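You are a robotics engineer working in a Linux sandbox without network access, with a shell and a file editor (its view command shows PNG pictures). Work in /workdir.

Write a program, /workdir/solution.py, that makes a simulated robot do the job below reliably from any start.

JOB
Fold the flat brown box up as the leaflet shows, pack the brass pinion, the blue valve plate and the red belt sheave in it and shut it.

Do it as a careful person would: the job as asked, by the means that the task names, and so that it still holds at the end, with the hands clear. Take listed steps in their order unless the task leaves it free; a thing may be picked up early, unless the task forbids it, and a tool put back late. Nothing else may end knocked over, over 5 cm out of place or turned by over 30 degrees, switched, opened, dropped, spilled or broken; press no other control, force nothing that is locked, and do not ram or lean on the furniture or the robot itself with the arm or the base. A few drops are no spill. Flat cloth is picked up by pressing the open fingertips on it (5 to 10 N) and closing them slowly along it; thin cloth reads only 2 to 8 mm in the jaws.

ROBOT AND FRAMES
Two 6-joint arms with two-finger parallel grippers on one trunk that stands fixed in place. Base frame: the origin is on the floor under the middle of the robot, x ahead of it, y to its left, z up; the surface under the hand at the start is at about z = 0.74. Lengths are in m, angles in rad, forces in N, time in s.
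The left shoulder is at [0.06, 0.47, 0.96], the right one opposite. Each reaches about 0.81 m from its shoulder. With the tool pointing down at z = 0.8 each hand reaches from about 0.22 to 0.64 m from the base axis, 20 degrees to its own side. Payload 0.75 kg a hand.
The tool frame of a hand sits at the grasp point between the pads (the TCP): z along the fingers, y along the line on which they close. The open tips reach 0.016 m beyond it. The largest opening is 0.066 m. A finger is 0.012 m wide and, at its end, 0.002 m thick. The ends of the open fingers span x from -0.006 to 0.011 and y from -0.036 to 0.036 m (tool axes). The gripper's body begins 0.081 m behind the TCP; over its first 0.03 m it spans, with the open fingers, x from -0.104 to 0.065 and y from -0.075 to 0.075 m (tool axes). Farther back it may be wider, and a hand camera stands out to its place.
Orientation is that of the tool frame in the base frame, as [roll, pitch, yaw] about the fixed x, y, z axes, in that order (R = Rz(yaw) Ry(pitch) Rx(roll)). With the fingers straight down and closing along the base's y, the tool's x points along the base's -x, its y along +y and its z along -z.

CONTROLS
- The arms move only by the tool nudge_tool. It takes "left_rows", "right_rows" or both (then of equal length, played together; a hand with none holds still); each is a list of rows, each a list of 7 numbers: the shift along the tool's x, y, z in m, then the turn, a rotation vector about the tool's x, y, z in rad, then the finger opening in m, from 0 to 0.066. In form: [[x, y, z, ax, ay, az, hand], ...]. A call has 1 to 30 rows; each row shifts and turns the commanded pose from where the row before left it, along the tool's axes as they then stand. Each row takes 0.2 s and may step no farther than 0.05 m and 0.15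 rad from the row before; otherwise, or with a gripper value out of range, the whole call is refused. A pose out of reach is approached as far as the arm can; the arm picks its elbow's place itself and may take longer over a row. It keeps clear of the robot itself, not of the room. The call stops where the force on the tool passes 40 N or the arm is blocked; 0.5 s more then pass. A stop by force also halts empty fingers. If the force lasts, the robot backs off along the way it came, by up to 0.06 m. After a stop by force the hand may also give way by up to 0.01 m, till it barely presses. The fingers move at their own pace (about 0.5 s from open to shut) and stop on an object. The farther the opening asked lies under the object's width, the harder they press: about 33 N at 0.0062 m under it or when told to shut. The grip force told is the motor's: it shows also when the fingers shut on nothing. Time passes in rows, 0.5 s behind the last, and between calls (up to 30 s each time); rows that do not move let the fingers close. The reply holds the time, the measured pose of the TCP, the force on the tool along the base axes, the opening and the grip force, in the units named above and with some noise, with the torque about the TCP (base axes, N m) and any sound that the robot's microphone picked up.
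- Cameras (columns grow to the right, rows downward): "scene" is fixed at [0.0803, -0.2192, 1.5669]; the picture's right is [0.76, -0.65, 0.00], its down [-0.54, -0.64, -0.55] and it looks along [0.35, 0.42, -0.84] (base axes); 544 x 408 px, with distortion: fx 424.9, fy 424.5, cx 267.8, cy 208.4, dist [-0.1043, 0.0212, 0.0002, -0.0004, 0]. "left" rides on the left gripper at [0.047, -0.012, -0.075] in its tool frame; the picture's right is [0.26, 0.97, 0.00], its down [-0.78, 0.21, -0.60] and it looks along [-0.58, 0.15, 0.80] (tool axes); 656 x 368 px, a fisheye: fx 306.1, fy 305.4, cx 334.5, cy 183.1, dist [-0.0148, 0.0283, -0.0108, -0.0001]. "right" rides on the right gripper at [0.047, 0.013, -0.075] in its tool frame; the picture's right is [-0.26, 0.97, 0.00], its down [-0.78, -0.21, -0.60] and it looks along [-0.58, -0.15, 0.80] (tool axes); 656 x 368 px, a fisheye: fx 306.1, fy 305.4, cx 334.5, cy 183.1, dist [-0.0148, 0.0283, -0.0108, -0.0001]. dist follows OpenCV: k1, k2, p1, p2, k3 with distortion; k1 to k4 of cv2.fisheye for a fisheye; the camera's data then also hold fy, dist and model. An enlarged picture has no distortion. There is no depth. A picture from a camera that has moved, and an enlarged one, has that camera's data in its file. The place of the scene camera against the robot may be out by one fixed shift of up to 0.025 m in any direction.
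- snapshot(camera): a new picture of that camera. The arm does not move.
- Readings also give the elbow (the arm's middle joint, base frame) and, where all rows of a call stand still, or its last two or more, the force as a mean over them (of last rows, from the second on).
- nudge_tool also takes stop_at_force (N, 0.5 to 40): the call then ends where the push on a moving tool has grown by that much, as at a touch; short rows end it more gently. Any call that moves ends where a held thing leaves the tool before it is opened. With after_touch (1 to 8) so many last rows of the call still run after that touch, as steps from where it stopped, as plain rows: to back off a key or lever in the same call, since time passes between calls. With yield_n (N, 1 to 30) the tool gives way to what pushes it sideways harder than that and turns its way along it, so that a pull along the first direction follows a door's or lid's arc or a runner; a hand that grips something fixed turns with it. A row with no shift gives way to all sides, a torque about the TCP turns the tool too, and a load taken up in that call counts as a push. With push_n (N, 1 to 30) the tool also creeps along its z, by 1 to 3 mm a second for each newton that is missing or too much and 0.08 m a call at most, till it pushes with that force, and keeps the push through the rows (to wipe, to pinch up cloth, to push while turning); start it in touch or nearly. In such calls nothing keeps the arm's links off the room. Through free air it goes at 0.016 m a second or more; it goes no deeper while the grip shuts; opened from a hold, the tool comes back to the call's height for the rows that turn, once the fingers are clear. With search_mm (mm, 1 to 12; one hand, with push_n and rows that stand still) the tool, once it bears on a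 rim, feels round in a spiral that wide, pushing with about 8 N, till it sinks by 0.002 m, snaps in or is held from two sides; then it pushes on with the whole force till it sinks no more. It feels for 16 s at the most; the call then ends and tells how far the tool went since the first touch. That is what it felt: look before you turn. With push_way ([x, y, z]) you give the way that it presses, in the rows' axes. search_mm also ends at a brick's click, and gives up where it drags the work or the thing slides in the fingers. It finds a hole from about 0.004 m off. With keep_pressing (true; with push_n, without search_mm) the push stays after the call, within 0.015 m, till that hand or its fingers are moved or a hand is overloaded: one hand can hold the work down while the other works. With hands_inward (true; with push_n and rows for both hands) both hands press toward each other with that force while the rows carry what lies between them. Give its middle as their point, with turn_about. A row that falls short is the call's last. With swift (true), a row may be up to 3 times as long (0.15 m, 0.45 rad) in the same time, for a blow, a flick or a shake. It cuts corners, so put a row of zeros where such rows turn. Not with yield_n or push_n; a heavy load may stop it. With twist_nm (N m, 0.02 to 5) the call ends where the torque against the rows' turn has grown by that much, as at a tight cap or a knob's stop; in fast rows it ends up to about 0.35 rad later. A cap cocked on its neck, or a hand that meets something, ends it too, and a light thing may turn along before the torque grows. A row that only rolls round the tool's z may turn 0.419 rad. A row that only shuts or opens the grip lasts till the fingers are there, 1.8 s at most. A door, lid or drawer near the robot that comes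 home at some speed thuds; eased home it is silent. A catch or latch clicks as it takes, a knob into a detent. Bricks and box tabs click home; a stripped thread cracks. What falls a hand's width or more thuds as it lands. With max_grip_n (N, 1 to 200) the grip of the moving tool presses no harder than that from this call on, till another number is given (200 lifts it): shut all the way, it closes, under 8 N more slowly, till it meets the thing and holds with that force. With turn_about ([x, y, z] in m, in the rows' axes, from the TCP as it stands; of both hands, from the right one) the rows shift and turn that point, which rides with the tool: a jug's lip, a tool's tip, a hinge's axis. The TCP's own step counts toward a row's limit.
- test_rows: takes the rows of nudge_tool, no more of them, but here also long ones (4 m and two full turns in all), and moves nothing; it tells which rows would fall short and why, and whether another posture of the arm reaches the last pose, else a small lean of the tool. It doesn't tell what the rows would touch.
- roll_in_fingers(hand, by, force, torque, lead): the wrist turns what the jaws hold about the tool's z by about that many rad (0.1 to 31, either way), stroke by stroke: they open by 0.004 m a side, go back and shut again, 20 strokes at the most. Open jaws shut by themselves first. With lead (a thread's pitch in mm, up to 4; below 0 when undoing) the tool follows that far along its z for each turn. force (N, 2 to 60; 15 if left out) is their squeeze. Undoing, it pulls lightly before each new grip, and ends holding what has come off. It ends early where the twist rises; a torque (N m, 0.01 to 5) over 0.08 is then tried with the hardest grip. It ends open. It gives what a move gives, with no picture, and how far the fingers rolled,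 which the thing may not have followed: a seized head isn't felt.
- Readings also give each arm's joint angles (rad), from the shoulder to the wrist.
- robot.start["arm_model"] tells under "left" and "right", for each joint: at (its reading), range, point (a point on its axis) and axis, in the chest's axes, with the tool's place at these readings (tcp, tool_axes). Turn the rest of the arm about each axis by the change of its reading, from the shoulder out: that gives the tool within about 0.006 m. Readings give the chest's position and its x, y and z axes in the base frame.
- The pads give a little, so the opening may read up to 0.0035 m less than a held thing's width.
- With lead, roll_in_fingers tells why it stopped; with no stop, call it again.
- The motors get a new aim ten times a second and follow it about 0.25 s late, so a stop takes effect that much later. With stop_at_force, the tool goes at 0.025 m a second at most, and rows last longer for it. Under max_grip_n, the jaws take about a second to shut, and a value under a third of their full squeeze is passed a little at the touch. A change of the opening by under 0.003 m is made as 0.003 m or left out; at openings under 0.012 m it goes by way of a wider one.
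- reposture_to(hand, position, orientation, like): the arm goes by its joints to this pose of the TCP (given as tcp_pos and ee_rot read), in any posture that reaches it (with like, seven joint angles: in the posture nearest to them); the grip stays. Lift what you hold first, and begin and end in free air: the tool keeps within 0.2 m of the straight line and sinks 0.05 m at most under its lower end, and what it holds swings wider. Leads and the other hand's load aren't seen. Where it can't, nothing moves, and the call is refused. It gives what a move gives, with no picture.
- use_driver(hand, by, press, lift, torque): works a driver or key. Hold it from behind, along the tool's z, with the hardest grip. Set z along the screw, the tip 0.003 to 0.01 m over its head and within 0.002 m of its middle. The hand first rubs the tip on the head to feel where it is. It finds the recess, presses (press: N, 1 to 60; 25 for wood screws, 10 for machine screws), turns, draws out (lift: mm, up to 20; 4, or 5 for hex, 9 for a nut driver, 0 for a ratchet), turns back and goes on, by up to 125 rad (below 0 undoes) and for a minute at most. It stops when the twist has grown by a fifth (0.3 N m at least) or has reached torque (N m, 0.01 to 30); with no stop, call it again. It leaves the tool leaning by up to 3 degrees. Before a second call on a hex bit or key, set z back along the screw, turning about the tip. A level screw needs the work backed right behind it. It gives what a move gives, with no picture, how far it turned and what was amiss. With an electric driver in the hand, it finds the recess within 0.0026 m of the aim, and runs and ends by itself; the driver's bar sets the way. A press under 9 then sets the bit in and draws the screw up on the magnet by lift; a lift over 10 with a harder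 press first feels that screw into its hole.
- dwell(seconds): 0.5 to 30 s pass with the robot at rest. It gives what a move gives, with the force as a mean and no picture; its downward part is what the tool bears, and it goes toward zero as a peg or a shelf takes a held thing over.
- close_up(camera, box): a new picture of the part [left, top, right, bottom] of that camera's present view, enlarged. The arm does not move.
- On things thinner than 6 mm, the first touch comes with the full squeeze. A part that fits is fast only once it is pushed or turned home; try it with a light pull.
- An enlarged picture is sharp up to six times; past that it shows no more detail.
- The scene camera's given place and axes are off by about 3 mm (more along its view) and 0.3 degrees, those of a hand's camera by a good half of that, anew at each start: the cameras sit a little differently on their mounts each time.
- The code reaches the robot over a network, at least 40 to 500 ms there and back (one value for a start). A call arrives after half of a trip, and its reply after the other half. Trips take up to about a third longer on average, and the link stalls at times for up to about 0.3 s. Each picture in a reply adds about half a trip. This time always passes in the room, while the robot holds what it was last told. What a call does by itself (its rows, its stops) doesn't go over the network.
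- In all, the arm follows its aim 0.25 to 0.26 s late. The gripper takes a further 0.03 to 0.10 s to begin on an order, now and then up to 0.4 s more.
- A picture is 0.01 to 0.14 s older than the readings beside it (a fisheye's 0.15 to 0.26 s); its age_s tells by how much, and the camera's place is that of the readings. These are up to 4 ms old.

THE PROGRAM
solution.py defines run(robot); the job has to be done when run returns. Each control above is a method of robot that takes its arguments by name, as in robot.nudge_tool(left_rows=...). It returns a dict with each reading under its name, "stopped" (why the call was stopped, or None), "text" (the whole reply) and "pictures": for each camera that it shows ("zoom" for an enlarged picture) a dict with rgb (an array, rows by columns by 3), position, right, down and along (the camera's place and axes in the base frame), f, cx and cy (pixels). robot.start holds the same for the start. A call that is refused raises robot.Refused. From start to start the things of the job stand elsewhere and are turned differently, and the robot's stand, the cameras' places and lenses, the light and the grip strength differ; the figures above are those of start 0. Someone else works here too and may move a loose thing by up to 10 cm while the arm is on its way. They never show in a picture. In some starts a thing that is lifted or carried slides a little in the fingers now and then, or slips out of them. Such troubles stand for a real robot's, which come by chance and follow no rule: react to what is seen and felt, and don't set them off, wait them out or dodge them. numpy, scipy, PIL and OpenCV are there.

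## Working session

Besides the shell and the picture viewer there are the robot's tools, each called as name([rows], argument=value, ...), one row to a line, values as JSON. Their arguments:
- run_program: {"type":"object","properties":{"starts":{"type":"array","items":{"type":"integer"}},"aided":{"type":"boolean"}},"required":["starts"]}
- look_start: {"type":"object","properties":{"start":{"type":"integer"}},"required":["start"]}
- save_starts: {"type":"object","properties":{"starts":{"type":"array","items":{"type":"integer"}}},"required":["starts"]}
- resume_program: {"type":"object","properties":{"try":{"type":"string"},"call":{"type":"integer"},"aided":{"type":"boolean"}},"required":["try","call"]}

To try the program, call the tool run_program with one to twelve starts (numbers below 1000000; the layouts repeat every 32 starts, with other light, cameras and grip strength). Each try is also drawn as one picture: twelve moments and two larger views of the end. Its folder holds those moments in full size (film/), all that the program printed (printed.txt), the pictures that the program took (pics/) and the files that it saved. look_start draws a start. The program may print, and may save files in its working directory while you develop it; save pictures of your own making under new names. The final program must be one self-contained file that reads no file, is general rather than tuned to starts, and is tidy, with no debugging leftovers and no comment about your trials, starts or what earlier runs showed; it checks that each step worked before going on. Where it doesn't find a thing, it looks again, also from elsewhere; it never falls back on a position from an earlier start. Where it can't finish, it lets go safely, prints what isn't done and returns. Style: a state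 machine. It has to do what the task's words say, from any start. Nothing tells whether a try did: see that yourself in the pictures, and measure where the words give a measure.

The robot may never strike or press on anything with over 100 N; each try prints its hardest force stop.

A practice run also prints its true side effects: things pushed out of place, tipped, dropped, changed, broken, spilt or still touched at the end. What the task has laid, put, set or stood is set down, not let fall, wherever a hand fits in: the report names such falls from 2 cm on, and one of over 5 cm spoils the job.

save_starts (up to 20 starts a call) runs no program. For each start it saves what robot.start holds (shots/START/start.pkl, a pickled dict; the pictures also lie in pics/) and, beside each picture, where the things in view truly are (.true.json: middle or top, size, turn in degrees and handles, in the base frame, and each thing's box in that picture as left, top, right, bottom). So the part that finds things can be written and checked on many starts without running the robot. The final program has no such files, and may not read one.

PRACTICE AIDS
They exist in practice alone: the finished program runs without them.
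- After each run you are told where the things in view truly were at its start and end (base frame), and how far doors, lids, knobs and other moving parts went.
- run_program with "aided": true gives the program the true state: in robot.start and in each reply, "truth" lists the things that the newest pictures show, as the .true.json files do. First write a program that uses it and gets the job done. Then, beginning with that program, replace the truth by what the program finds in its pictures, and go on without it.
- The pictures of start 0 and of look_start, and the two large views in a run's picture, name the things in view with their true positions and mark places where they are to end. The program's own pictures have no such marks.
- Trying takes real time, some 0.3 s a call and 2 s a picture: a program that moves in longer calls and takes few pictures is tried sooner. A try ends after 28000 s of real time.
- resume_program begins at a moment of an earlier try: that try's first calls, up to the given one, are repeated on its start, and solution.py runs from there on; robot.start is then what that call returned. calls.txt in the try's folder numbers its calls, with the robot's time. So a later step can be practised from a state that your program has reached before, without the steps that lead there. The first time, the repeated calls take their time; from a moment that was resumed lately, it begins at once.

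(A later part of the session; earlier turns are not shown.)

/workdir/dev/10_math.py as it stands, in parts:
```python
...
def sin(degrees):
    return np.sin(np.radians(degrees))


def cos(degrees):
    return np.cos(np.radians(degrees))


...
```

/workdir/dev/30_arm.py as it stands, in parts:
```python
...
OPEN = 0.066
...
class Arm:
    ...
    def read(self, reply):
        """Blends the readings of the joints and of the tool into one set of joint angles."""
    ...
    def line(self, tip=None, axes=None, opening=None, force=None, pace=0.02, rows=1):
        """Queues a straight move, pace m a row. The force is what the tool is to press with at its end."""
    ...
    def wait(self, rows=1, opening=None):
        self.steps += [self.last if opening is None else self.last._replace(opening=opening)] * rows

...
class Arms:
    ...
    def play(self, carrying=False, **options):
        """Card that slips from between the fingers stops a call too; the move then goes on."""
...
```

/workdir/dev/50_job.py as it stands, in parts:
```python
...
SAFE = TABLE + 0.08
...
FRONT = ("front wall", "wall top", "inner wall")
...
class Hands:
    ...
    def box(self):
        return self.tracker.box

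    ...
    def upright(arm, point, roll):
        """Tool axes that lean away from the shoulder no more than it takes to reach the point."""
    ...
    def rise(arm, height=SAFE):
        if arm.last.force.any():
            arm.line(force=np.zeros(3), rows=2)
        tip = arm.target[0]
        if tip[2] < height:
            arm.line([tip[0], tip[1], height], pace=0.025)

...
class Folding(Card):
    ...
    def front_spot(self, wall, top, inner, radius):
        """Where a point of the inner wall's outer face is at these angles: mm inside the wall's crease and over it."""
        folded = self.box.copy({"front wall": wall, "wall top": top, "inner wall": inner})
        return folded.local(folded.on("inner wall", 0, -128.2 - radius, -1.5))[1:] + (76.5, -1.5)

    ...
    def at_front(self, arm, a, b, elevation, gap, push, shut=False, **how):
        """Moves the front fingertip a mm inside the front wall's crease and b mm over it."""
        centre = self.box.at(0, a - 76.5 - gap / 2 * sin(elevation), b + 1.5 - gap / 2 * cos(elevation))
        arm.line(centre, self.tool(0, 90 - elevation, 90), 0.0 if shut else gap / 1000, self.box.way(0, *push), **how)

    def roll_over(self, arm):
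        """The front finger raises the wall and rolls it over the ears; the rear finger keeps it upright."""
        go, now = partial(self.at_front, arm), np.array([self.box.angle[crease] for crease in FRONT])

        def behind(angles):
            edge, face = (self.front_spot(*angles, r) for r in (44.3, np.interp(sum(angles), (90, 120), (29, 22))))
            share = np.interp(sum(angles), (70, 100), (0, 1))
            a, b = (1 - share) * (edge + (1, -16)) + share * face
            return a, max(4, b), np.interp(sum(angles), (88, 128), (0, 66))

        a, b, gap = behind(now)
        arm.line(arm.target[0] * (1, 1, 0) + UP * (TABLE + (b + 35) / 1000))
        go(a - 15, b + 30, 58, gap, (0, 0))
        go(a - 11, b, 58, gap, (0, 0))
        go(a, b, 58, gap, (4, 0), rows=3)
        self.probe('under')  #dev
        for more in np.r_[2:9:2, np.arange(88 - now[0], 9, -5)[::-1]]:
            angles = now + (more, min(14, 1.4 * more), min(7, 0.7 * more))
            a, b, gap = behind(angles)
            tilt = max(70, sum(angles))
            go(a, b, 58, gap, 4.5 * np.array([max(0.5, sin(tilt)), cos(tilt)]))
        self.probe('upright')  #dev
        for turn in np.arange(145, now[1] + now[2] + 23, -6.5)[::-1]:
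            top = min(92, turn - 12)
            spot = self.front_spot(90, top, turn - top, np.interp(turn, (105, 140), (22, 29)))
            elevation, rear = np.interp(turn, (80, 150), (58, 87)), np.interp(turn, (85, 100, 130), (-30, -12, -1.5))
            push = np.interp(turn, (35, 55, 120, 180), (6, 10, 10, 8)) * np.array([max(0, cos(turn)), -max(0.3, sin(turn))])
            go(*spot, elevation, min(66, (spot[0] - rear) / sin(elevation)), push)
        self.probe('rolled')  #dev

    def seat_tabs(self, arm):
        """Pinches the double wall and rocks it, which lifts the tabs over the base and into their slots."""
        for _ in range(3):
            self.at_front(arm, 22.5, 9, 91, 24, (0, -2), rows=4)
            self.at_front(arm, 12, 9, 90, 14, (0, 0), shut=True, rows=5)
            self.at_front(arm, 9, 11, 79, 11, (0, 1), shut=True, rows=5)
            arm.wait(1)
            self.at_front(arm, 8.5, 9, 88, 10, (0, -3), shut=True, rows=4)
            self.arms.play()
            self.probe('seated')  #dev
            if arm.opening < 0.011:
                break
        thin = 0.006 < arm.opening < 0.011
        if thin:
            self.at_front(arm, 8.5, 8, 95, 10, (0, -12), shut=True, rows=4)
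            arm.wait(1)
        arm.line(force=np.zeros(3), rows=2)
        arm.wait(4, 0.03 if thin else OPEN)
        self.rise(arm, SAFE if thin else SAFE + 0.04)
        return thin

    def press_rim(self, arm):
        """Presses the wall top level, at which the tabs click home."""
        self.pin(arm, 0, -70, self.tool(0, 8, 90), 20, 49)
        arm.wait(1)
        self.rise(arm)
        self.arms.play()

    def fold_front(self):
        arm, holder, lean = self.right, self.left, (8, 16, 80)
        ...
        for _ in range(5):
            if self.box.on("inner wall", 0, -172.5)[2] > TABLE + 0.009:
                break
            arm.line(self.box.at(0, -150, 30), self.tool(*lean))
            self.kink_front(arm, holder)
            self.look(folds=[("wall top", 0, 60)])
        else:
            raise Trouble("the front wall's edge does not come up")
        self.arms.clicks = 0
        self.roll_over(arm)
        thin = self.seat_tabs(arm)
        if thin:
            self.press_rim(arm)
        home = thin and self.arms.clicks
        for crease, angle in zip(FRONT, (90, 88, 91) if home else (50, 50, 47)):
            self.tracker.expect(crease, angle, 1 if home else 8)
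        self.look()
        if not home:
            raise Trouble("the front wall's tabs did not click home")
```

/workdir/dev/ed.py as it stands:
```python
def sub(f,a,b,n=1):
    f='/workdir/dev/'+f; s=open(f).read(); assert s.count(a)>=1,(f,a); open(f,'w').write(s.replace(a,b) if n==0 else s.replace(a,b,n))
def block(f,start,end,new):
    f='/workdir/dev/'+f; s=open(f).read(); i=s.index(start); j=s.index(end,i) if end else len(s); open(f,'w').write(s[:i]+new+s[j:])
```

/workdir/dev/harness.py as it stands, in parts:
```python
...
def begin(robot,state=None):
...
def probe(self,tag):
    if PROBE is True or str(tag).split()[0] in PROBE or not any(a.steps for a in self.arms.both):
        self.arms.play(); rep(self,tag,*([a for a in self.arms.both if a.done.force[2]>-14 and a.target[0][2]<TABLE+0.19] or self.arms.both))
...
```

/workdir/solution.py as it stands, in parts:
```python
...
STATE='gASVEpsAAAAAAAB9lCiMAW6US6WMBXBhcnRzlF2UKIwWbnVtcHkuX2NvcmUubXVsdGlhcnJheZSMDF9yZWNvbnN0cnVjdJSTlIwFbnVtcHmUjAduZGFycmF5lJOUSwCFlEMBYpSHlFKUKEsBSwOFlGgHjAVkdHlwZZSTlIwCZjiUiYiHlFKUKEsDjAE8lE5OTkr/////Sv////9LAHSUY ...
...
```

```bash
cd /workdir && python3 - <<'E'
exec(open('dev/ed.py').read())
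block('50_job.py','''    def roll_over(self''','''            top = min(92''','''    def raise_front(self, arm):
        """The front finger gets under the inner wall's edge and raises the wall against the ears."""
        go, now = partial(self.at_front, arm), np.array([self.box.angle[crease] for crease in FRONT])

        def behind(angles):
            edge, face = (self.front_spot(*angles, r) for r in (44.3, np.interp(sum(angles), (90, 120), (29, 22))))
            share = np.interp(sum(angles), (70, 100), (0, 1))
            return np.maximum((1 - share) * (edge + (1, -16)) + share * face, (-100, 3))

        a, b = behind(now)
        go(a - 15, b + 30, 58, 0, (0, 0))
        go(a - 11, b, 58, 0, (0, 0))
        go(a, b, 58, 0, (4, 0), rows=3)
        self.probe('under')  #dev
        for more in np.r_[2:9:2, np.arange(88 - now[0], 9, -5)[::-1]]:
            angles = now + (more, min(14, 1.4 * more), min(7, 0.7 * more))
            tilt = max(70, sum(angles))
            go(*behind(angles), 58, np.interp(angles[0], (45, 88), (0, 66)), 4.5 * np.array([sin(tilt), cos(tilt)]))

    def raise_curled(self, arm):
        """The rear finger raises a wall that has sprung back, while the front finger keeps over the inner wall."""
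        def go(wall, a, b, push):
            slope = np.interp(wall, (48, 88), (35, 58))
            self.at_front(arm, a - 30 * cos(wall) + 66 * sin(slope), b + 30 * sin(wall) + 66 * cos(slope), slope, 66, push)

        first = self.box.angle["front wall"]
        go(first, -45, 25, (0, 0))
        go(first, -15, 5, (0, 0))
        for wall in np.linspace(first, 90, 10):
            go(wall, -1.5, 0, (4, 0))

    def roll_over(self, arm):
        """The front finger rolls the inner wall over the ears; the rear finger keeps the front wall upright."""
        for turn in np.arange(145, self.box.angle["wall top"] + self.box.angle["inner wall"] + 23, -6.5)[::-1]:
''')
sub('50_job.py','''            go(*spot, elevation, min(66''','''            self.at_front(arm, *spot, elevation, min(66''')
block('50_job.py','''        thin = 0.006 < arm.opening < 0.011
''','''    def press_rim''','''        thin = 0.006 < arm.opening < 0.011
        for _ in range(3 * thin):
            self.at_front(arm, 8.5, 9, 84, 10, (0, 0), shut=True, rows=3)
            self.at_front(arm, 8.5, 8, 97, 10, (0, -18), shut=True, rows=5)
            arm.wait(1)
            arm.line(force=np.zeros(3), rows=2)
            self.at_front(arm, 11.5, 9, 94, 16, (0, 0), rows=2)
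            self.at_front(arm, 11.5, 9, 84, 16, (0, 0), rows=2)
            self.arms.play()
            self.probe('pushed')  #dev
            if self.arms.clicks:
                break
        arm.line(opening=0.03 if thin else OPEN, force=np.zeros(3), rows=3)
        self.rise(arm, SAFE if thin else SAFE + 0.04)
        return thin

''')
sub('50_job.py','''        self.arms.clicks = 0
        self.roll_over(arm)''','''        self.arms.clicks = 0
        (self.raise_front if self.box.angle["front wall"] < 30 else self.raise_curled)(arm)
        self.probe('upright')  #dev
        self.roll_over(arm)''')
E
dev/mk runs/078_start6/state_165_sprung.pkl <<'E'
PROBE=['under','upright','rolled']
def run(robot):
    j=begin(robot,STATE); self=j
    with suppress(Trouble): self.fold_front()
E
```

```text
(no output)
```

resume_program(try="078_start6", call=165, aided=true)

```text
start 6: the program ran to its end; ended at 327 s after 12 calls; force stops 1, the hardest at 40 N; side effects: sb box is still touched; sb box roll is still touched; picture: runs/080_start6/film.png
truly, at the start (base frame, m): flat brown box middle [0.382, 0.317, 0.741], turned 2.0 degrees; brass pinion middle [0.418, 0.002, 0.749], turned 59.0 degrees; flat brown box inside top [0.382, 0.319, 0.743], turned 2.0 degrees; blue valve plate middle [0.515, 0.026, 0.749], turned 59.0 degrees; red belt sheave middle [0.465, -0.183, 0.749], turned -172.0 degrees; flat brown box right side middle [0.497, 0.321, 0.741], turned to 0.0 degrees (shut 90.0, open 0.0); flat brown box back wall middle [0.379, 0.417, 0.741], turned to -0.0 degrees (shut 90.0, open 0.0); flat brown box inner wall middle [0.388, 0.167, 0.741], turned to 0.0 degrees (shut 90.0, open 0.0); flat brown box right back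 ear middle [0.493, 0.42, 0.741], turned to 0.0 degrees (shut 90.0, open 0.0); flat brown box front wall middle [0.386, 0.218, 0.741], turned to -0.0 degrees (shut 90.0, open 0.0); flat brown box right front ear middle [0.5, 0.22, 0.741], turned to -0.0 degrees (shut 90.0, open 0.0); flat brown box wall top middle [0.387, 0.192, 0.741], turned to -0.0 degrees (shut 90.0, open 0.0); flat brown box left side middle [0.268, 0.313, 0.741], turned to 0.0 degrees (shut 90.0, open 0.0); flat brown box left back ear middle [0.265, 0.412, 0.741], turned to 0.0 degrees (shut 90.0, open 0.0); flat brown box lid middle [0.376, 0.511, 0.741], turned to 0.0 degrees (shut 90.0, open 0.0); flat brown box left front ear middle [0.272, 0.212, 0.741], turned to -0.0 degrees (shut 90.0, open 0.0)
truly, at the end (base frame, m): flat brown box middle [0.385, 0.053, 0.741], turned 1.0 degrees; brass pinion middle [0.351, -0.236, 0.749], turned 46.0 degrees; flat brown box inside top [0.385, 0.054, 0.743], turned 1.0 degrees; blue valve plate middle [0.554, -0.231, 0.749], turned 25.0 degrees; red belt sheave middle [0.454, -0.233, 0.749], turned -177.0 degrees; flat brown box wall top middle [0.386, -0.021, 0.787], turned to 75.0 degrees (shut 90.0, open 0.0); flat brown box inner wall middle [0.386, 0.003, 0.781], turned to 35.5 degrees (shut 90.0, open 0.0); flat brown box front wall middle [0.386, -0.024, 0.764], turned to 89.4 degrees (shut 90.0, open 0.0); flat brown box back wall middle [0.383, 0.152, 0.742], turned to 0.0 degrees (shut 90.0, open 0.0); flat brown box right front ear middle [0.45, -0.02, 0.765], turned to 89.8 degrees (shut 90.0, open 0.0); flat brown box right back ear middle [0.451, 0.13, 0.765], turned to 83.2 degrees (shut 90.0, open 0.0); flat brown box left back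 ear middle [0.318, 0.125, 0.764], turned to 88.5 degrees (shut 90.0, open 0.0); flat brown box left front ear middle [0.323, -0.022, 0.764], turned to 89.9 degrees (shut 90.0, open 0.0); flat brown box right side middle [0.477, 0.054, 0.764], turned to 88.4 degrees (shut 90.0, open 0.0); flat brown box left side middle [0.293, 0.051, 0.764], turned to 89.4 degrees (shut 90.0, open 0.0); flat brown box lid middle [0.382, 0.246, 0.742], turned to -0.0 degrees (shut 90.0, open 0.0)
truly, parts that move: flat brown box right side turns from 90 (shut) to 0 (open) degrees: 0 at the start, 0 to 88.4 on the way, 88.4 at the end; flat brown box back wall turns from 90 (shut) to 0 (open) degrees: -0 at the start, -0 to 0.1 on the way, 0 at the end; flat brown box inner wall turns from 90 (shut) to 0 (open) degrees: 0 at the start, 0 to 59.6 on the way, 35.5 at the end; flat brown box right back ear turns from 90 (shut) to 0 (open) degrees: 0 at the start, 0 to 83.2 on the way, 83.2 at the end; flat brown box front wall turns from 90 (shut) to 0 (open) degrees: -0 at the start, -0 to 91.5 on the way, 89.4 at the end; flat brown box right front ear turns from 90 (shut) to 0 (open) degrees: -0 at the start, -0 to 106.2 on the way, 89.8 at the end; flat brown box wall top turns from 90 (shut) to 0 (open) degrees: -0 at the start, -0 to 75 on the way, 75 at the end; flat brown box left side turns from 90 (shut) to 0 (open) degrees: 0 at the start, 0 to 90.2 on the way, 89.4 at the end
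```

```bash
cd /workdir && dev/out 080
```

```text
look 169 [298, 95, 166] m0.08 t=308 d[1 2]0 @[0.384, 0.048]0
look 173 [287, 92, 150] m0.08 t=312 d[1 2]0 @[0.384, 0.049]0
   upright fS=84 nS=90 fFE=106 nFE=114 fBE=83 nBE=89 FW=92 WT=51 IW=35 @=[0.384, 0.05]0 | r [0 -47 63] e[0 3 14] F[-13 -21 17] g65.9
   rolled fFE=95 nFE=96 WT=58 | r [13 -60 46] e[13 5 24] F[-5 -9 22] g25.9
   seated fS=88 WT=74 IW=60 | r [14 -68 45] e[14 5 34] F[-11 -19 30] g8.2
```

```bash
cd /workdir && python3 - <<'E'
exec(open('dev/ed.py').read())
block('50_job.py','''        def go(wall, a, b, push):''','''    def roll_over''','''        def go(wall, a, b, push):
            slope = np.interp(wall, (48, 88), (35, 58))
            tip = a - 24 * cos(wall) + 66 * sin(slope), b + 24 * sin(wall) + 66 * cos(slope)
            self.at_front(arm, *tip, slope, 66, (push, 0))

        first = self.box.angle["front wall"]
        go(first, -60, 40, 0)
        go(first, -45, 0, 0)
        arm.wait(1)
        for share in np.linspace(0, 1, 10):
            go(first + share * (90 - first), -1.5, 0, 8 * share)
            self.probe('c')  #dev

''')
E
dev/mk runs/078_start6/state_165_sprung.pkl <<'E'
PROBE=['c','upright','rolled']
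def run(robot):
    j=begin(robot,STATE); self=j
    with suppress(Trouble): self.fold_front()
E
```

```text
(no output)
```

resume_program(try="078_start6", call=165, aided=true)

```text
start 6: the program ran to its end; ended at 342 s after 25 calls; force stops 0; side effects: sb box is still touched; picture: runs/081_start6/film.png
truly, at the start (base frame, m): flat brown box middle [0.382, 0.317, 0.741], turned 2.0 degrees; brass pinion middle [0.418, 0.002, 0.749], turned 59.0 degrees; flat brown box inside top [0.382, 0.319, 0.743], turned 2.0 degrees; blue valve plate middle [0.515, 0.026, 0.749], turned 59.0 degrees; red belt sheave middle [0.465, -0.183, 0.749], turned -172.0 degrees; flat brown box right side middle [0.497, 0.321, 0.741], turned to 0.0 degrees (shut 90.0, open 0.0); flat brown box back wall middle [0.379, 0.417, 0.741], turned to -0.0 degrees (shut 90.0, open 0.0); flat brown box inner wall middle [0.388, 0.167, 0.741], turned to 0.0 degrees (shut 90.0, open 0.0); flat brown box right back ear middle [0.493, 0.42, 0.741], turned to 0.0 degrees (shut 90.0, open 0.0); flat brown box front wall middle [0.386, 0.218, 0.741], turned to -0.0 degrees (shut 90.0, open 0.0); flat brown box right front ear middle [0.5, 0.22, 0.741], turned to -0.0 degrees (shut 90.0, open 0.0); flat brown box wall top middle [0.387, 0.192, 0.741], turned to -0.0 degrees (shut 90.0, open 0.0); flat brown box left side middle [0.268, 0.313, 0.741], turned to 0.0 degrees (shut 90.0, open 0.0); flat brown box left back ear middle [0.265, 0.412, 0.741], turned to 0.0 degrees (shut 90.0, open 0.0); flat brown box lid middle [0.376, 0.511, 0.741], turned to 0.0 degrees (shut 90.0, open 0.0); flat brown box left front ear middle [0.272, 0.212, 0.741], turned to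 -0.0 degrees (shut 90.0, open 0.0)
truly, at the end (base frame, m): flat brown box middle [0.386, 0.054, 0.741], turned 1.0 degrees; brass pinion middle [0.351, -0.236, 0.749], turned 46.0 degrees; flat brown box inside top [0.386, 0.055, 0.743], turned 1.0 degrees; blue valve plate middle [0.554, -0.231, 0.749], turned 25.0 degrees; red belt sheave middle [0.454, -0.233, 0.749], turned -177.0 degrees; flat brown box wall top middle [0.386, -0.02, 0.787], turned to 80.3 degrees (shut 90.0, open 0.0); flat brown box back wall middle [0.385, 0.153, 0.742], turned to 0.1 degrees (shut 90.0, open 0.0); flat brown box left back ear middle [0.319, 0.127, 0.764], turned to 88.5 degrees (shut 90.0, open 0.0); flat brown box inner wall middle [0.386, -0.016, 0.766], turned to 98.6 degrees (shut 90.0, open 0.0); flat brown box front wall middle [0.386, -0.023, 0.764], turned to 89.4 degrees (shut 90.0, open 0.0); flat brown box right back ear middle [0.452, 0.13, 0.764], turned to 83.2 degrees (shut 90.0, open 0.0); flat brown box right front ear middle [0.45, -0.019, 0.765], turned to 89.6 degrees (shut 90.0, open 0.0); flat brown box left front ear middle [0.323, -0.021, 0.764], turned to 89.6 degrees (shut 90.0, open 0.0); flat brown box left side middle [0.294, 0.053, 0.764], turned to 89.8 degrees (shut 90.0, open 0.0); flat brown box right side middle [0.478, 0.054, 0.764], turned to 88.8 degrees (shut 90.0, open 0.0); flat brown box lid middle [0.384, 0.247, 0.742], turned to -0.1 degrees (shut 90.0, open 0.0)
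truly, parts that move: flat brown box right side turns from 90 (shut) to 0 (open) degrees: 0 at the start, 0 to 89 on the way, 88.8 at the end; flat brown box back wall turns from 90 (shut) to 0 (open) degrees: -0 at the start, -0 to 0.1 on the way, 0.1 at the end; flat brown box inner wall turns from 90 (shut) to 0 (open) degrees: 0 at the start, 0 to 100.1 on the way, 98.6 at the end; flat brown box right back ear turns from 90 (shut) to 0 (open) degrees: 0 at the start, 0 to 83.2 on the way, 83.2 at the end; flat brown box front wall turns from 90 (shut) to 0 (open) degrees: -0 at the start, -0 to 90.7 on the way, 89.4 at the end; flat brown box right front ear turns from 90 (shut) to 0 (open) degrees: -0 at the start, -0 to 94.3 on the way, 89.6 at the end; flat brown box wall top turns from 90 (shut) to 0 (open) degrees: -0 at the start, -0 to 84.4 on the way, 80.3 at the end; flat brown box left side turns from 90 (shut) to 0 (open) degrees: 0 at the start, 0 to 90.2 on the way, 89.8 at the end
```

```bash
cd /workdir && dev/out 081
```

```text
look 169 [301, 85, 164] m0.08 t=308 d[1 2]0 @[0.384, 0.049]0
look 173 [286, 85, 147] m0.08 t=313 d[1 2]0 @[0.384, 0.049]0
   c fS=86 nS=90 fFE=84 nFE=89 fBE=83 nBE=89 FW=54 WT=52 IW=35 @=[0.384, 0.049]0 | r [0 -75 46] e[0 1 0] F[-5 -6 3] g65.9
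   c FW=57 | r [0 -72 45] e[0 1 -1] F[0 -2 -6] g65.9
   c FW=61 | r [0 -69 46] e[0 1 -1] F[1 -3 -7] g65.9
   c fFE=86 FW=67 | r [0 -65 46] e[0 2 -1] F[0 -3 -6] g65.9
   c FW=74 | r [0 -62 46] e[0 3 0] F[1 -4 -6] g65.9
   c fFE=88 FW=79 | r [-1 -58 46] e[-1 3 0] F[-2 -7 -3] g65.9
   c FW=84 | r [-1 -55 47] e[-1 3 1] F[-6 -10  1] g65.9
   c fFE=91 FW=88 | r [-2 -53 46] e[-2 3 1] F[-4 -11  0] g65.9
   c fFE=94 FW=90 | r [-1 -50 45] e[-1 2 1] F[-6 -14  4] g65.9
   c nFE=95 | r [-1 -49 43] e[-1 1 0] F[-8 -17  3] g65.9
   upright  | r [-1 -49 43] e[-1 1 0] F[-8 -17  3] g65.9
   rolled fS=89 fFE=89 nFE=90 FW=87 WT=84 IW=63 @=[0.386, 0.054]1 | r [-2 -62 20] e[-2 3 -2] F[-7 -6 4] g25.9
   HEARD 185 click, click
   seated FW=90 WT=80 IW=100 | r [0 -69 14] e[0 4 4] F[-7 -9 7] g8.5
   pushed  | r [0 -71  8] e[0 2 -1] F[7 10 -3] g16.2
look 190 [297, 79, 72] m0.08 t=341 d[-1  0]0 @[0.386, 0.054]1 fFE=90/84 FW=89/90 WT=80/88 IW=99/91
```

```bash
cd /workdir && ls dev && wc -l dev/*.py && cat dev/mk && cat dev/out
```

```text
10_math.py
20_box.py
30_arm.py
40_sight.py
45_parts.py
50_job.py
60_pack.py
70_lid.py
80_job.py
dbg.py
dry.py
ed.py
geo.py
harness.py
load.py
mk
mont.py
old
out
   60 dev/10_math.py
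  131 dev/20_box.py
  215 dev/30_arm.py
  294 dev/40_sight.py
   65 dev/45_parts.py
  515 dev/50_job.py
  173 dev/60_pack.py
  191 dev/70_lid.py
   82 dev/80_job.py
   18 dev/dbg.py
   31 dev/dry.py
    4 dev/ed.py
   38 dev/geo.py
   89 dev/harness.py
    8 dev/load.py
   11 dev/mont.py
 1925 total
#!/bin/bash
# dev/mk [state.pkl] < experiment
cd /workdir; (cat dev/[1-8]*.py dev/dbg.py dev/harness.py; if [ -n "$1" ]; then echo "STATE='$(base64 -w0 $1)'"; else echo STATE=None; fi; cat -) > solution.py; python3 -m py_compile solution.py
#!/bin/bash
# dev/out [run] [from-pattern] [cols]
d=$(ls -d /workdir/runs/${1}* | tail -1); sed -n "/${2:-.}/,\$p" $d/log.txt | cut -c1-${3:-200}
```

```bash
cd /workdir && cat dev/10_math.py dev/20_box.py dev/30_arm.py
```

```text
"""Folds the flat mailer box, packs three parts in it and shuts it."""
import re
from collections import Counter, namedtuple
from contextlib import suppress
from enum import Enum
from functools import partial

import cv2
import numpy as np
from scipy.ndimage import map_coordinates
from scipy.spatial.transform import Rotation

TABLE = 0.74
UP = np.array([0.0, 0.0, 1.0])


class Trouble(Exception):
    """A step did not work out."""


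def unit(v):
    v = np.asarray(v, float)
    return v / np.linalg.norm(v, axis=-1, keepdims=True)


def rotation(vector):
    return Rotation.from_rotvec(vector).as_matrix()


def rotvec(matrix):
    return Rotation.from_matrix(matrix).as_rotvec()


def rz(a):
    c, s = np.cos(a), np.sin(a)
    return np.array([[c, -s, 0], [s, c, 0], [0, 0, 1.0]])


def ry(a):
    c, s = np.cos(a), np.sin(a)
    return np.array([[c, 0, s], [0, 1.0, 0], [-s, 0, c]])


def sin(degrees):
    return np.sin(np.radians(degrees))


def cos(degrees):
    return np.cos(np.radians(degrees))


def wrap(a):
    return (a + np.pi) % (2 * np.pi) - np.pi


def tool_axes(along, closing):
    """Tool orientation with the fingers along one direction, closing as nearly as may be along the other."""
    z = unit(along)
    y = unit(closing - z * np.dot(closing, z))
    return np.stack([np.cross(y, z), y, z], 1)


# The blank: outlines in mm in the frame of its base (u across, v toward the lid, w up)

HALF = 0.0015
SIDE = [(91.5, -75), (136.5, -75), (136.5, 75), (91.5, 75)]
FRONT_EAR = [(94, -73.5), (94, -133), (125, -133), (135, -113), (135, -73.5)]
BACK_EAR = [(94, 73.5), (135, 73.5), (135, 105), (125, 125.5), (94, 125.5)]
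WING = [(86, 127.5), (92, 129), (98, 132), (107, 140.5), (116, 152.5), (124.5, 168), (124.5, 244), (86, 258)]


def mirrored(outline):
    return [(-u, v) for u, v in outline[::-1]]


def symmetric(half):
    return half + mirrored(half)


# name: parent, a point on the crease, the axis about which it folds up, outline
PANELS = {
    "base": (None, (0, 0), (0, 0), symmetric([(91.5, -76.5), (91.5, 76.5)])),
    "far side": ("base", (91.5, 0), (0, -1), SIDE),
    "near side": ("base", (-91.5, 0), (0, 1), mirrored(SIDE)),
    "far front ear": ("far side", (0, -73.5), (-1, 0), FRONT_EAR),
    "near front ear": ("near side", (0, -73.5), (-1, 0), mirrored(FRONT_EAR)),
    "far back ear": ("far side", (0, 73.5), (1, 0), BACK_EAR),
    "near back ear": ("near side", (0, 73.5), (1, 0), mirrored(BACK_EAR)),
    "front wall": ("base", (0, -76.5), (-1, 0), symmetric([(93, -123), (93, -83), (91.5, -76.5)])),
    "wall top": ("front wall", (0, -121.5), (-1, 0), symmetric([(88.5, -128.2), (88.5, -121.5)])),
    "inner wall": ("wall top", (0, -128.2), (-1, 0),
                   symmetric([(33, -172.5), (34, -176), (66, -176), (67, -172.5), (85.5, -172.5), (88.5, -128.2)])),
    "back wall": ("base", (0, 76.5), (1, 0), symmetric([(91.5, 76.5), (91.5, 123)])),
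    "lid": ("back wall", (0, 121.5), (1, 0), symmetric([(88, 121.5), (88, 266.5)])),
    "far wing": ("lid", (86, 0), (0, -1), WING),
    "near wing": ("lid", (-86, 0), (0, 1), mirrored(WING)),
    "flap": ("lid", (0, 265), (1, 0), symmetric([(83, 265), (71, 302)])),
}
NAMES = list(PANELS)
CREASES = NAMES[1:]


def carried_by(name):
    """The creases between a panel and the base."""
    return [] if name == "base" else [name] + carried_by(PANELS[name][0])


def outline_samples(spacing=3.0):
    rows = []
    for index, name in enumerate(NAMES):
        corners = np.array(PANELS[name][3], float)
        for a, b in zip(corners, np.roll(corners, -1, 0)):
            length = np.linalg.norm(b - a)
            t = (b - a) / length
            rows += [(index, *(a + t * s), t[1], -t[0]) for s in np.arange(2, length - 1.9, spacing)]
    rows = np.array(rows)
    flat = np.zeros(len(rows))
    return rows[:, 0].astype(int), np.c_[rows[:, 1:3] / 1000, flat], np.c_[rows[:, 3:], flat]


def panel_raster(name):
    """The panel drawn at two pixels a mm, with the middle of the base at row 400 and column 300."""
    image = np.zeros((1040, 600), np.uint8)
    cv2.fillPoly(image, [np.int32((np.array(PANELS[name][3]) * 2 + (300, 400)) * 16)], 1, shift=4)
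    return image.astype(bool)


EDGE_PANEL, EDGE_POINT, EDGE_NORMAL = outline_samples()
RASTERS = [panel_raster(name) for name in NAMES]
CARRIES = np.array([[crease in carried_by(name) for crease in CREASES] for name in NAMES])


class Box:
    """Where the box is and how far each crease is folded (degrees)."""

    def __init__(self, x=0.0, y=0.0, yaw=0.0):
        self.origin = np.array([x, y, TABLE + HALF])
        self.axes = rz(yaw)
        self.angle = dict.fromkeys(CREASES, 0.0)

    @property
    def yaw(self):
        return np.arctan2(self.axes[1, 0], self.axes[0, 0])

    @property
    def footprint(self):
        corners = [self.on(name, *corner)[:2] for name in NAMES for corner in PANELS[name][3]]
        return cv2.convexHull(np.float32(corners))[:, 0]

    def copy(self, angles=()):
        other = Box()
        other.origin, other.axes, other.angle = self.origin.copy(), self.axes.copy(), {**self.angle, **dict(angles)}
        return other

    def frame(self, name):
        """Rotation and shift that take a panel from the flat blank to its place."""
        if name == "base":
            return self.axes, self.origin
        parent, pivot, axis, _ = PANELS[name]
        axes, shift = self.frame(parent)
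        pivot = np.array([*pivot, 0]) / 1000
        turned = axes @ rotation(np.array([*axis, 0]) * np.radians(self.angle[name]))
        return turned, shift + (axes - turned) @ pivot

    def at(self, u, v, w):
        """The place at u and v from the middle of the base and w over its underside, in mm."""
        return self.origin + self.axes @ (np.array([u, v, w]) / 1000 - HALF * UP)

    def local(self, point):
        return (self.axes.T @ (point - self.origin) + HALF * UP) * 1000

    def way(self, u, v, w):
        return self.axes @ np.array([u, v, w], float)

    def on(self, name, u, v, w=0.0):
        """The place of a point of the blank, w mm off the panel's middle toward its inner face."""
        axes, shift = self.frame(name)
        return shift + axes @ np.array([u, v, w]) / 1000

    def cast(self, eye, rays):
        """For each ray from the eye: the nearest panel that it hits (or -1) and how far along the ray."""
        hit, depth = np.full(len(rays), -1), np.full(len(rays), np.inf)
        for index, name in enumerate(NAMES):
            axes, shift = self.frame(name)
            start, way = axes.T @ (eye - shift), rays @ axes
            for height in (-HALF, 0, HALF):
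                far = (height - start[2]) / (way[:, 2] + 1e-12)
                cell = np.rint(np.clip((start[:2] + way[:, :2] * far[:, None]) * 2000 + (300, 400), 0, (599, 1039)))
                met = RASTERS[index][cell[:, 1].astype(int), cell[:, 0].astype(int)] & (far > 0) & (far < depth)
                hit[met], depth[met] = index, far[met]
        return hit, depth


# The arms. A pose is that of the point where the shut fingertips meet.

UPPER_ARM, BEND, FOREARM, HAND = 0.30586, 0.1961, 0.300, 0.1997
TIP = np.array([0.0025, 0.0, 0.016])
OPEN = 0.066
LOWEST = np.array([-3.0, -1.75, 0.40, -3.0, -1.78, -3.0])
HIGHEST = np.array([3.0, 1.20, 3.00, 3.0, 2.14, 3.0])
STIFFNESS = np.array([73.0, 280.0, 215.0, 58.0, 85.0, 25.0])
FRICTION = np.array([4.7, 12.5, 8.0, 2.0, 1.5, 5.0]) / 1000
SAG = np.array([0.0, -8.0, 3.0, 0.0, -2.5, 0.0]) / 1000

Step = namedtuple("Step", "q opening force")


class OutOfReach(Trouble):
    pass


class Arm:
    """One arm: its kinematics, what is known of its errors, and the steps that it is to take next."""

    def __init__(self, name, reply):
        self.name = name
        self.side = 1 if name == "left" else -1
        self.shoulder = np.array([0.06, 0.47 * self.side, reply["chest position"][2]])
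        self.signs = np.array([-1, 1, 1, -1, 1, -1.0]) if name == "left" else np.ones(6)
        self.offset, self.shift, self.bias = np.zeros(6), np.zeros(3), SAG.copy()
        self.read(reply)
        self.anchor(self.opening)

    def chain(self, q):
        """Fingertip pose and Jacobian of a faultless arm."""
        waist = rz(q[0])
        elbow = self.shoulder + waist @ ry(q[1] + BEND)[:, 2] * UPPER_ARM
        forearm = waist @ ry(q[1] + q[2])
        wrist = elbow + forearm[:, 2] * FOREARM
        rolled = forearm @ rz(q[3])
        axes = rolled @ ry(q[4]) @ rz(q[5])
        tip = wrist + axes @ (TIP + HAND * UP)
        turns = np.array([UP, waist[:, 1], waist[:, 1], forearm[:, 2], rolled[:, 1], axes[:, 2]])
        points = np.array([self.shoulder, self.shoulder, elbow, wrist, wrist, wrist])
        return tip, axes, np.vstack([np.cross(turns, tip - points).T, turns.T])

    def place(self, q):
        """The true pose at these joint readings."""
        tip, axes, _ = self.chain(q + self.offset)
        return tip + self.shift, axes

    def solve(self, tip, axes, near):
        """The joint readings, nearest to those given, at which the true pose is this one."""
        d = tip - self.shift - axes @ (TIP + HAND * UP) - self.shoulder
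        c = (d @ d - UPPER_ARM ** 2 - FOREARM ** 2) / (2 * UPPER_ARM * FOREARM)
        if abs(c) > 1:
            raise OutOfReach(f"the {self.name} arm does not reach {np.round(tip, 3)}")
        bend = np.arccos(c)
        q1 = np.arctan2(d[1], d[0])
        q2 = np.arctan2(np.hypot(d[0], d[1]), d[2]) - np.arctan2(FOREARM * np.sin(bend), UPPER_ARM + FOREARM * c) - BEND
        m = (rz(q1) @ ry(q2 + bend + BEND)).T @ axes
        q4, q5, q6 = np.arctan2(m[1, 2], m[0, 2]), np.arccos(np.clip(m[2, 2], -1, 1)), np.arctan2(m[2, 1], -m[2, 0])
        both = wrap(np.array([[q1, q2, bend + BEND, q4, q5, q6],
                              [q1, q2, bend + BEND, q4 + np.pi, -q5, q6 + np.pi]]) - self.offset)
        q = min(both, key=lambda q: np.abs(q - near).sum())
        if (q < LOWEST).any() or (q > HIGHEST).any():
            raise OutOfReach(f"the {self.name} arm meets a joint limit at {np.round(tip, 3)}")
        return q

    def read(self, reply):
        """Blends the readings of the joints and of the tool into one set of joint angles."""
        joints = reply[self.name + "_joint angles"]
        q = np.array(joints[:2] + joints[3:]) * self.signs
        tip, axes, jacobian = self.chain(q)
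        told = Rotation.from_euler("xyz", reply[self.name + "_ee_rot"]).as_matrix()
        miss = np.r_[reply[self.name + "_tcp_pos"] + axes @ TIP - tip, rotvec(told @ axes.T)]
        weight = 1 / np.array([0.0003] * 3 + [0.002] * 3)
        system = np.vstack([jacobian * weight[:, None], np.eye(6) / 0.0007])
        self.q = q + np.linalg.lstsq(system, np.r_[miss * weight, np.zeros(6)], rcond=None)[0]
        self.opening = reply[self.name + "_gripper_width"]
        self.force = np.array(reply[self.name + "_contact_force"])

    def anchor(self, opening):
        """The robot's own aim now is the pose that it reads."""
        self.aim, self.way, self.steps = self.q.copy(), np.zeros(6), []
        self.done = Step(self.q.copy(), min(opening, OPEN), np.zeros(3))

    @property
    def last(self):
        return self.steps[-1] if self.steps else self.done

    @property
    def pose(self):
        return self.place(self.q)

    @property
    def target(self):
        return self.place(self.last.q)

    @property
    def miss(self):
        return self.pose[0] - self.place(self.done.q)[0]

    def line(self, tip=None, axes=None, opening=None, force=None, pace=0.02, rows=1):
        """Queues a straight move, pace m a row. The force is what the tool is to press with at its end."""
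        first = self.last
        start, was = self.target
        tip, axes = start if tip is None else np.asarray(tip), was if axes is None else axes
        opening = first.opening if opening is None else opening
        force = first.force if force is None else np.asarray(force, float)
        turn = rotvec(was.T @ axes)
        rows = max(rows, int(np.ceil(max(np.linalg.norm(tip - start), 0.25 * np.linalg.norm(turn)) / pace)))
        for share in np.arange(1, rows + 1) / rows:
            q = self.solve(start + (tip - start) * share, was @ rotation(turn * share), self.last.q)
            self.steps.append(Step(q, opening, first.force + (force - first.force) * share))

    def swing(self, tip, axes, opening=None):
        """Queues a move by the joints that eases to its end."""
        first = self.last
        q = self.solve(tip, axes, first.q * [1, 1, 1, 0.3, 0, 0.3] + [0, 0, 0, 0, 1, 0])
        probes = [self.chain(first.q + (q - first.q) * share) for share in np.linspace(0, 1, 9)]
        rows = 2 + int(8 * max(max(np.linalg.norm(b[0] - a[0]) / 0.042, np.linalg.norm(rotvec(a[1].T @ b[1])) / 0.13)
                               for a, b in zip(probes, probes[1:])))
        shares = np.cumsum(np.minimum(np.arange(rows, 0, -1) ** 2, 6))
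        self.steps += [Step(first.q + (q - first.q) * share, first.opening if opening is None else opening, np.zeros(3))
                       for share in shares / shares[-1]]

    def wait(self, rows=1, opening=None):
        self.steps += [self.last if opening is None else self.last._replace(opening=opening)] * rows

    def command(self, step):
        """The joint aims that bring the arm to a step against its friction, its sag and the load."""
        was, now = (s.q + self.chain(s.q)[2][:3].T @ s.force / STIFFNESS for s in (self.done, step))
        if step.force[2] < -15 and np.allclose(step.q, self.done.q, atol=1e-4):
            was = step.q
        self.way, self.done = np.clip(self.way + (now - was) / 0.001, -1, 1), step
        return now + self.bias + FRICTION * self.way

    def learn(self):
        """Takes note of how far from its aim a free arm has come to rest."""
        if not self.done.force.any() and self.target[0][2] > TABLE + 0.015 and np.linalg.norm(self.miss) < 0.012:
            self.bias = self.bias + 0.5 * (self.done.q - self.q)

    def row(self, aim, opening):
        (tip, axes, _), (new_tip, new_axes, _) = self.chain(self.aim), self.chain(aim)
        self.aim = aim
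        shift = axes.T @ (new_tip - new_axes @ TIP - tip) + TIP
        return [*map(float, shift), *map(float, rotvec(axes.T @ new_axes)), float(np.clip(opening, 0, OPEN))]

    def parts(self, aim):
        """Into how many rows the way to this aim has to be cut."""
        (tip, axes, _), (new_tip, new_axes, _) = self.chain(self.aim), self.chain(aim)
        return 1 + int(max(np.linalg.norm(new_tip - tip) / 0.045, np.linalg.norm(rotvec(axes.T @ new_axes)) / 0.14))


class Arms:
    """Plays the queued steps of both arms together."""

    def __init__(self, robot):
        self.robot, self.reply, self.clicks = robot, robot.start, 0
        self.left, self.right = self.both = Arm("left", robot.start), Arm("right", robot.start)

    def take(self, reply):
        self.reply = reply
        for arm in self.both:
            arm.read(reply)

    def level(self):
        """Lets the arm with fewer steps wait for the other."""
        longest = max(len(arm.steps) for arm in self.both)
        for arm in self.both:
            arm.wait(longest - len(arm.steps))

    def rows(self, plan):
        """One call's rows from the start of the plan, and for each row the entry of the plan that it leads to."""
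        rows, entries = {arm.name + "_rows": [] for arm in self.both}, []
        for index, entry in enumerate(plan):
            parts = max(arm.parts(aim) for arm, (aim, _) in zip(self.both, entry))
            if len(entries) + parts > 30:
                break
            for left in range(parts, 0, -1):
                for arm, (aim, opening) in zip(self.both, entry):
                    rows[arm.name + "_rows"].append(arm.row(arm.aim + (aim - arm.aim) / left, opening))
            entries += [index] * parts
        return rows, entries

    def play(self, carrying=False, **options):
        """Card that slips from between the fingers stops a call too; the move then goes on."""
        travelling = [arm for arm in self.both if np.abs(arm.last.q - arm.done.q).max() > 0.05 and not carrying]
        idle = [arm for arm in self.both if not arm.steps]
        self.level()
        plan = [[(arm.aim if arm in idle else arm.command(step), step.opening) for arm, step in zip(self.both, steps)]
                for steps in zip(self.left.steps, self.right.steps)]
        for arm in self.both:
            arm.steps = []
        slips = 0
        while plan:
            rows, entries = self.rows(plan)
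            self.take(self.robot.nudge_tool(**rows, **options))
            text, stop = self.reply["text"], self.reply["stopped"] or ""
            self.clicks += str(self.reply.get("heard")).count("click")
            if not stop and "out of reach" not in text and "would meet" not in text:
                plan = plan[entries[-1] + 1:]
                continue
            row = re.search(r"row (\d+)", stop)
            plan = plan[entries[min(int(row[1]), len(entries)) - 1 if row else -1]:]
            if carrying or slips > 10 or "held thing" not in stop:
                for arm, (_, opening) in zip(self.both, plan[0]):
                    arm.anchor(opening)
                raise Trouble(f"a move was cut short: {stop or text[-200:]}")
            self.halted(self.both, stop)  #dev
            slips += 1
            for arm in self.both:
                arm.aim = arm.q.copy()
        for arm in travelling:
            arm.learn()
```

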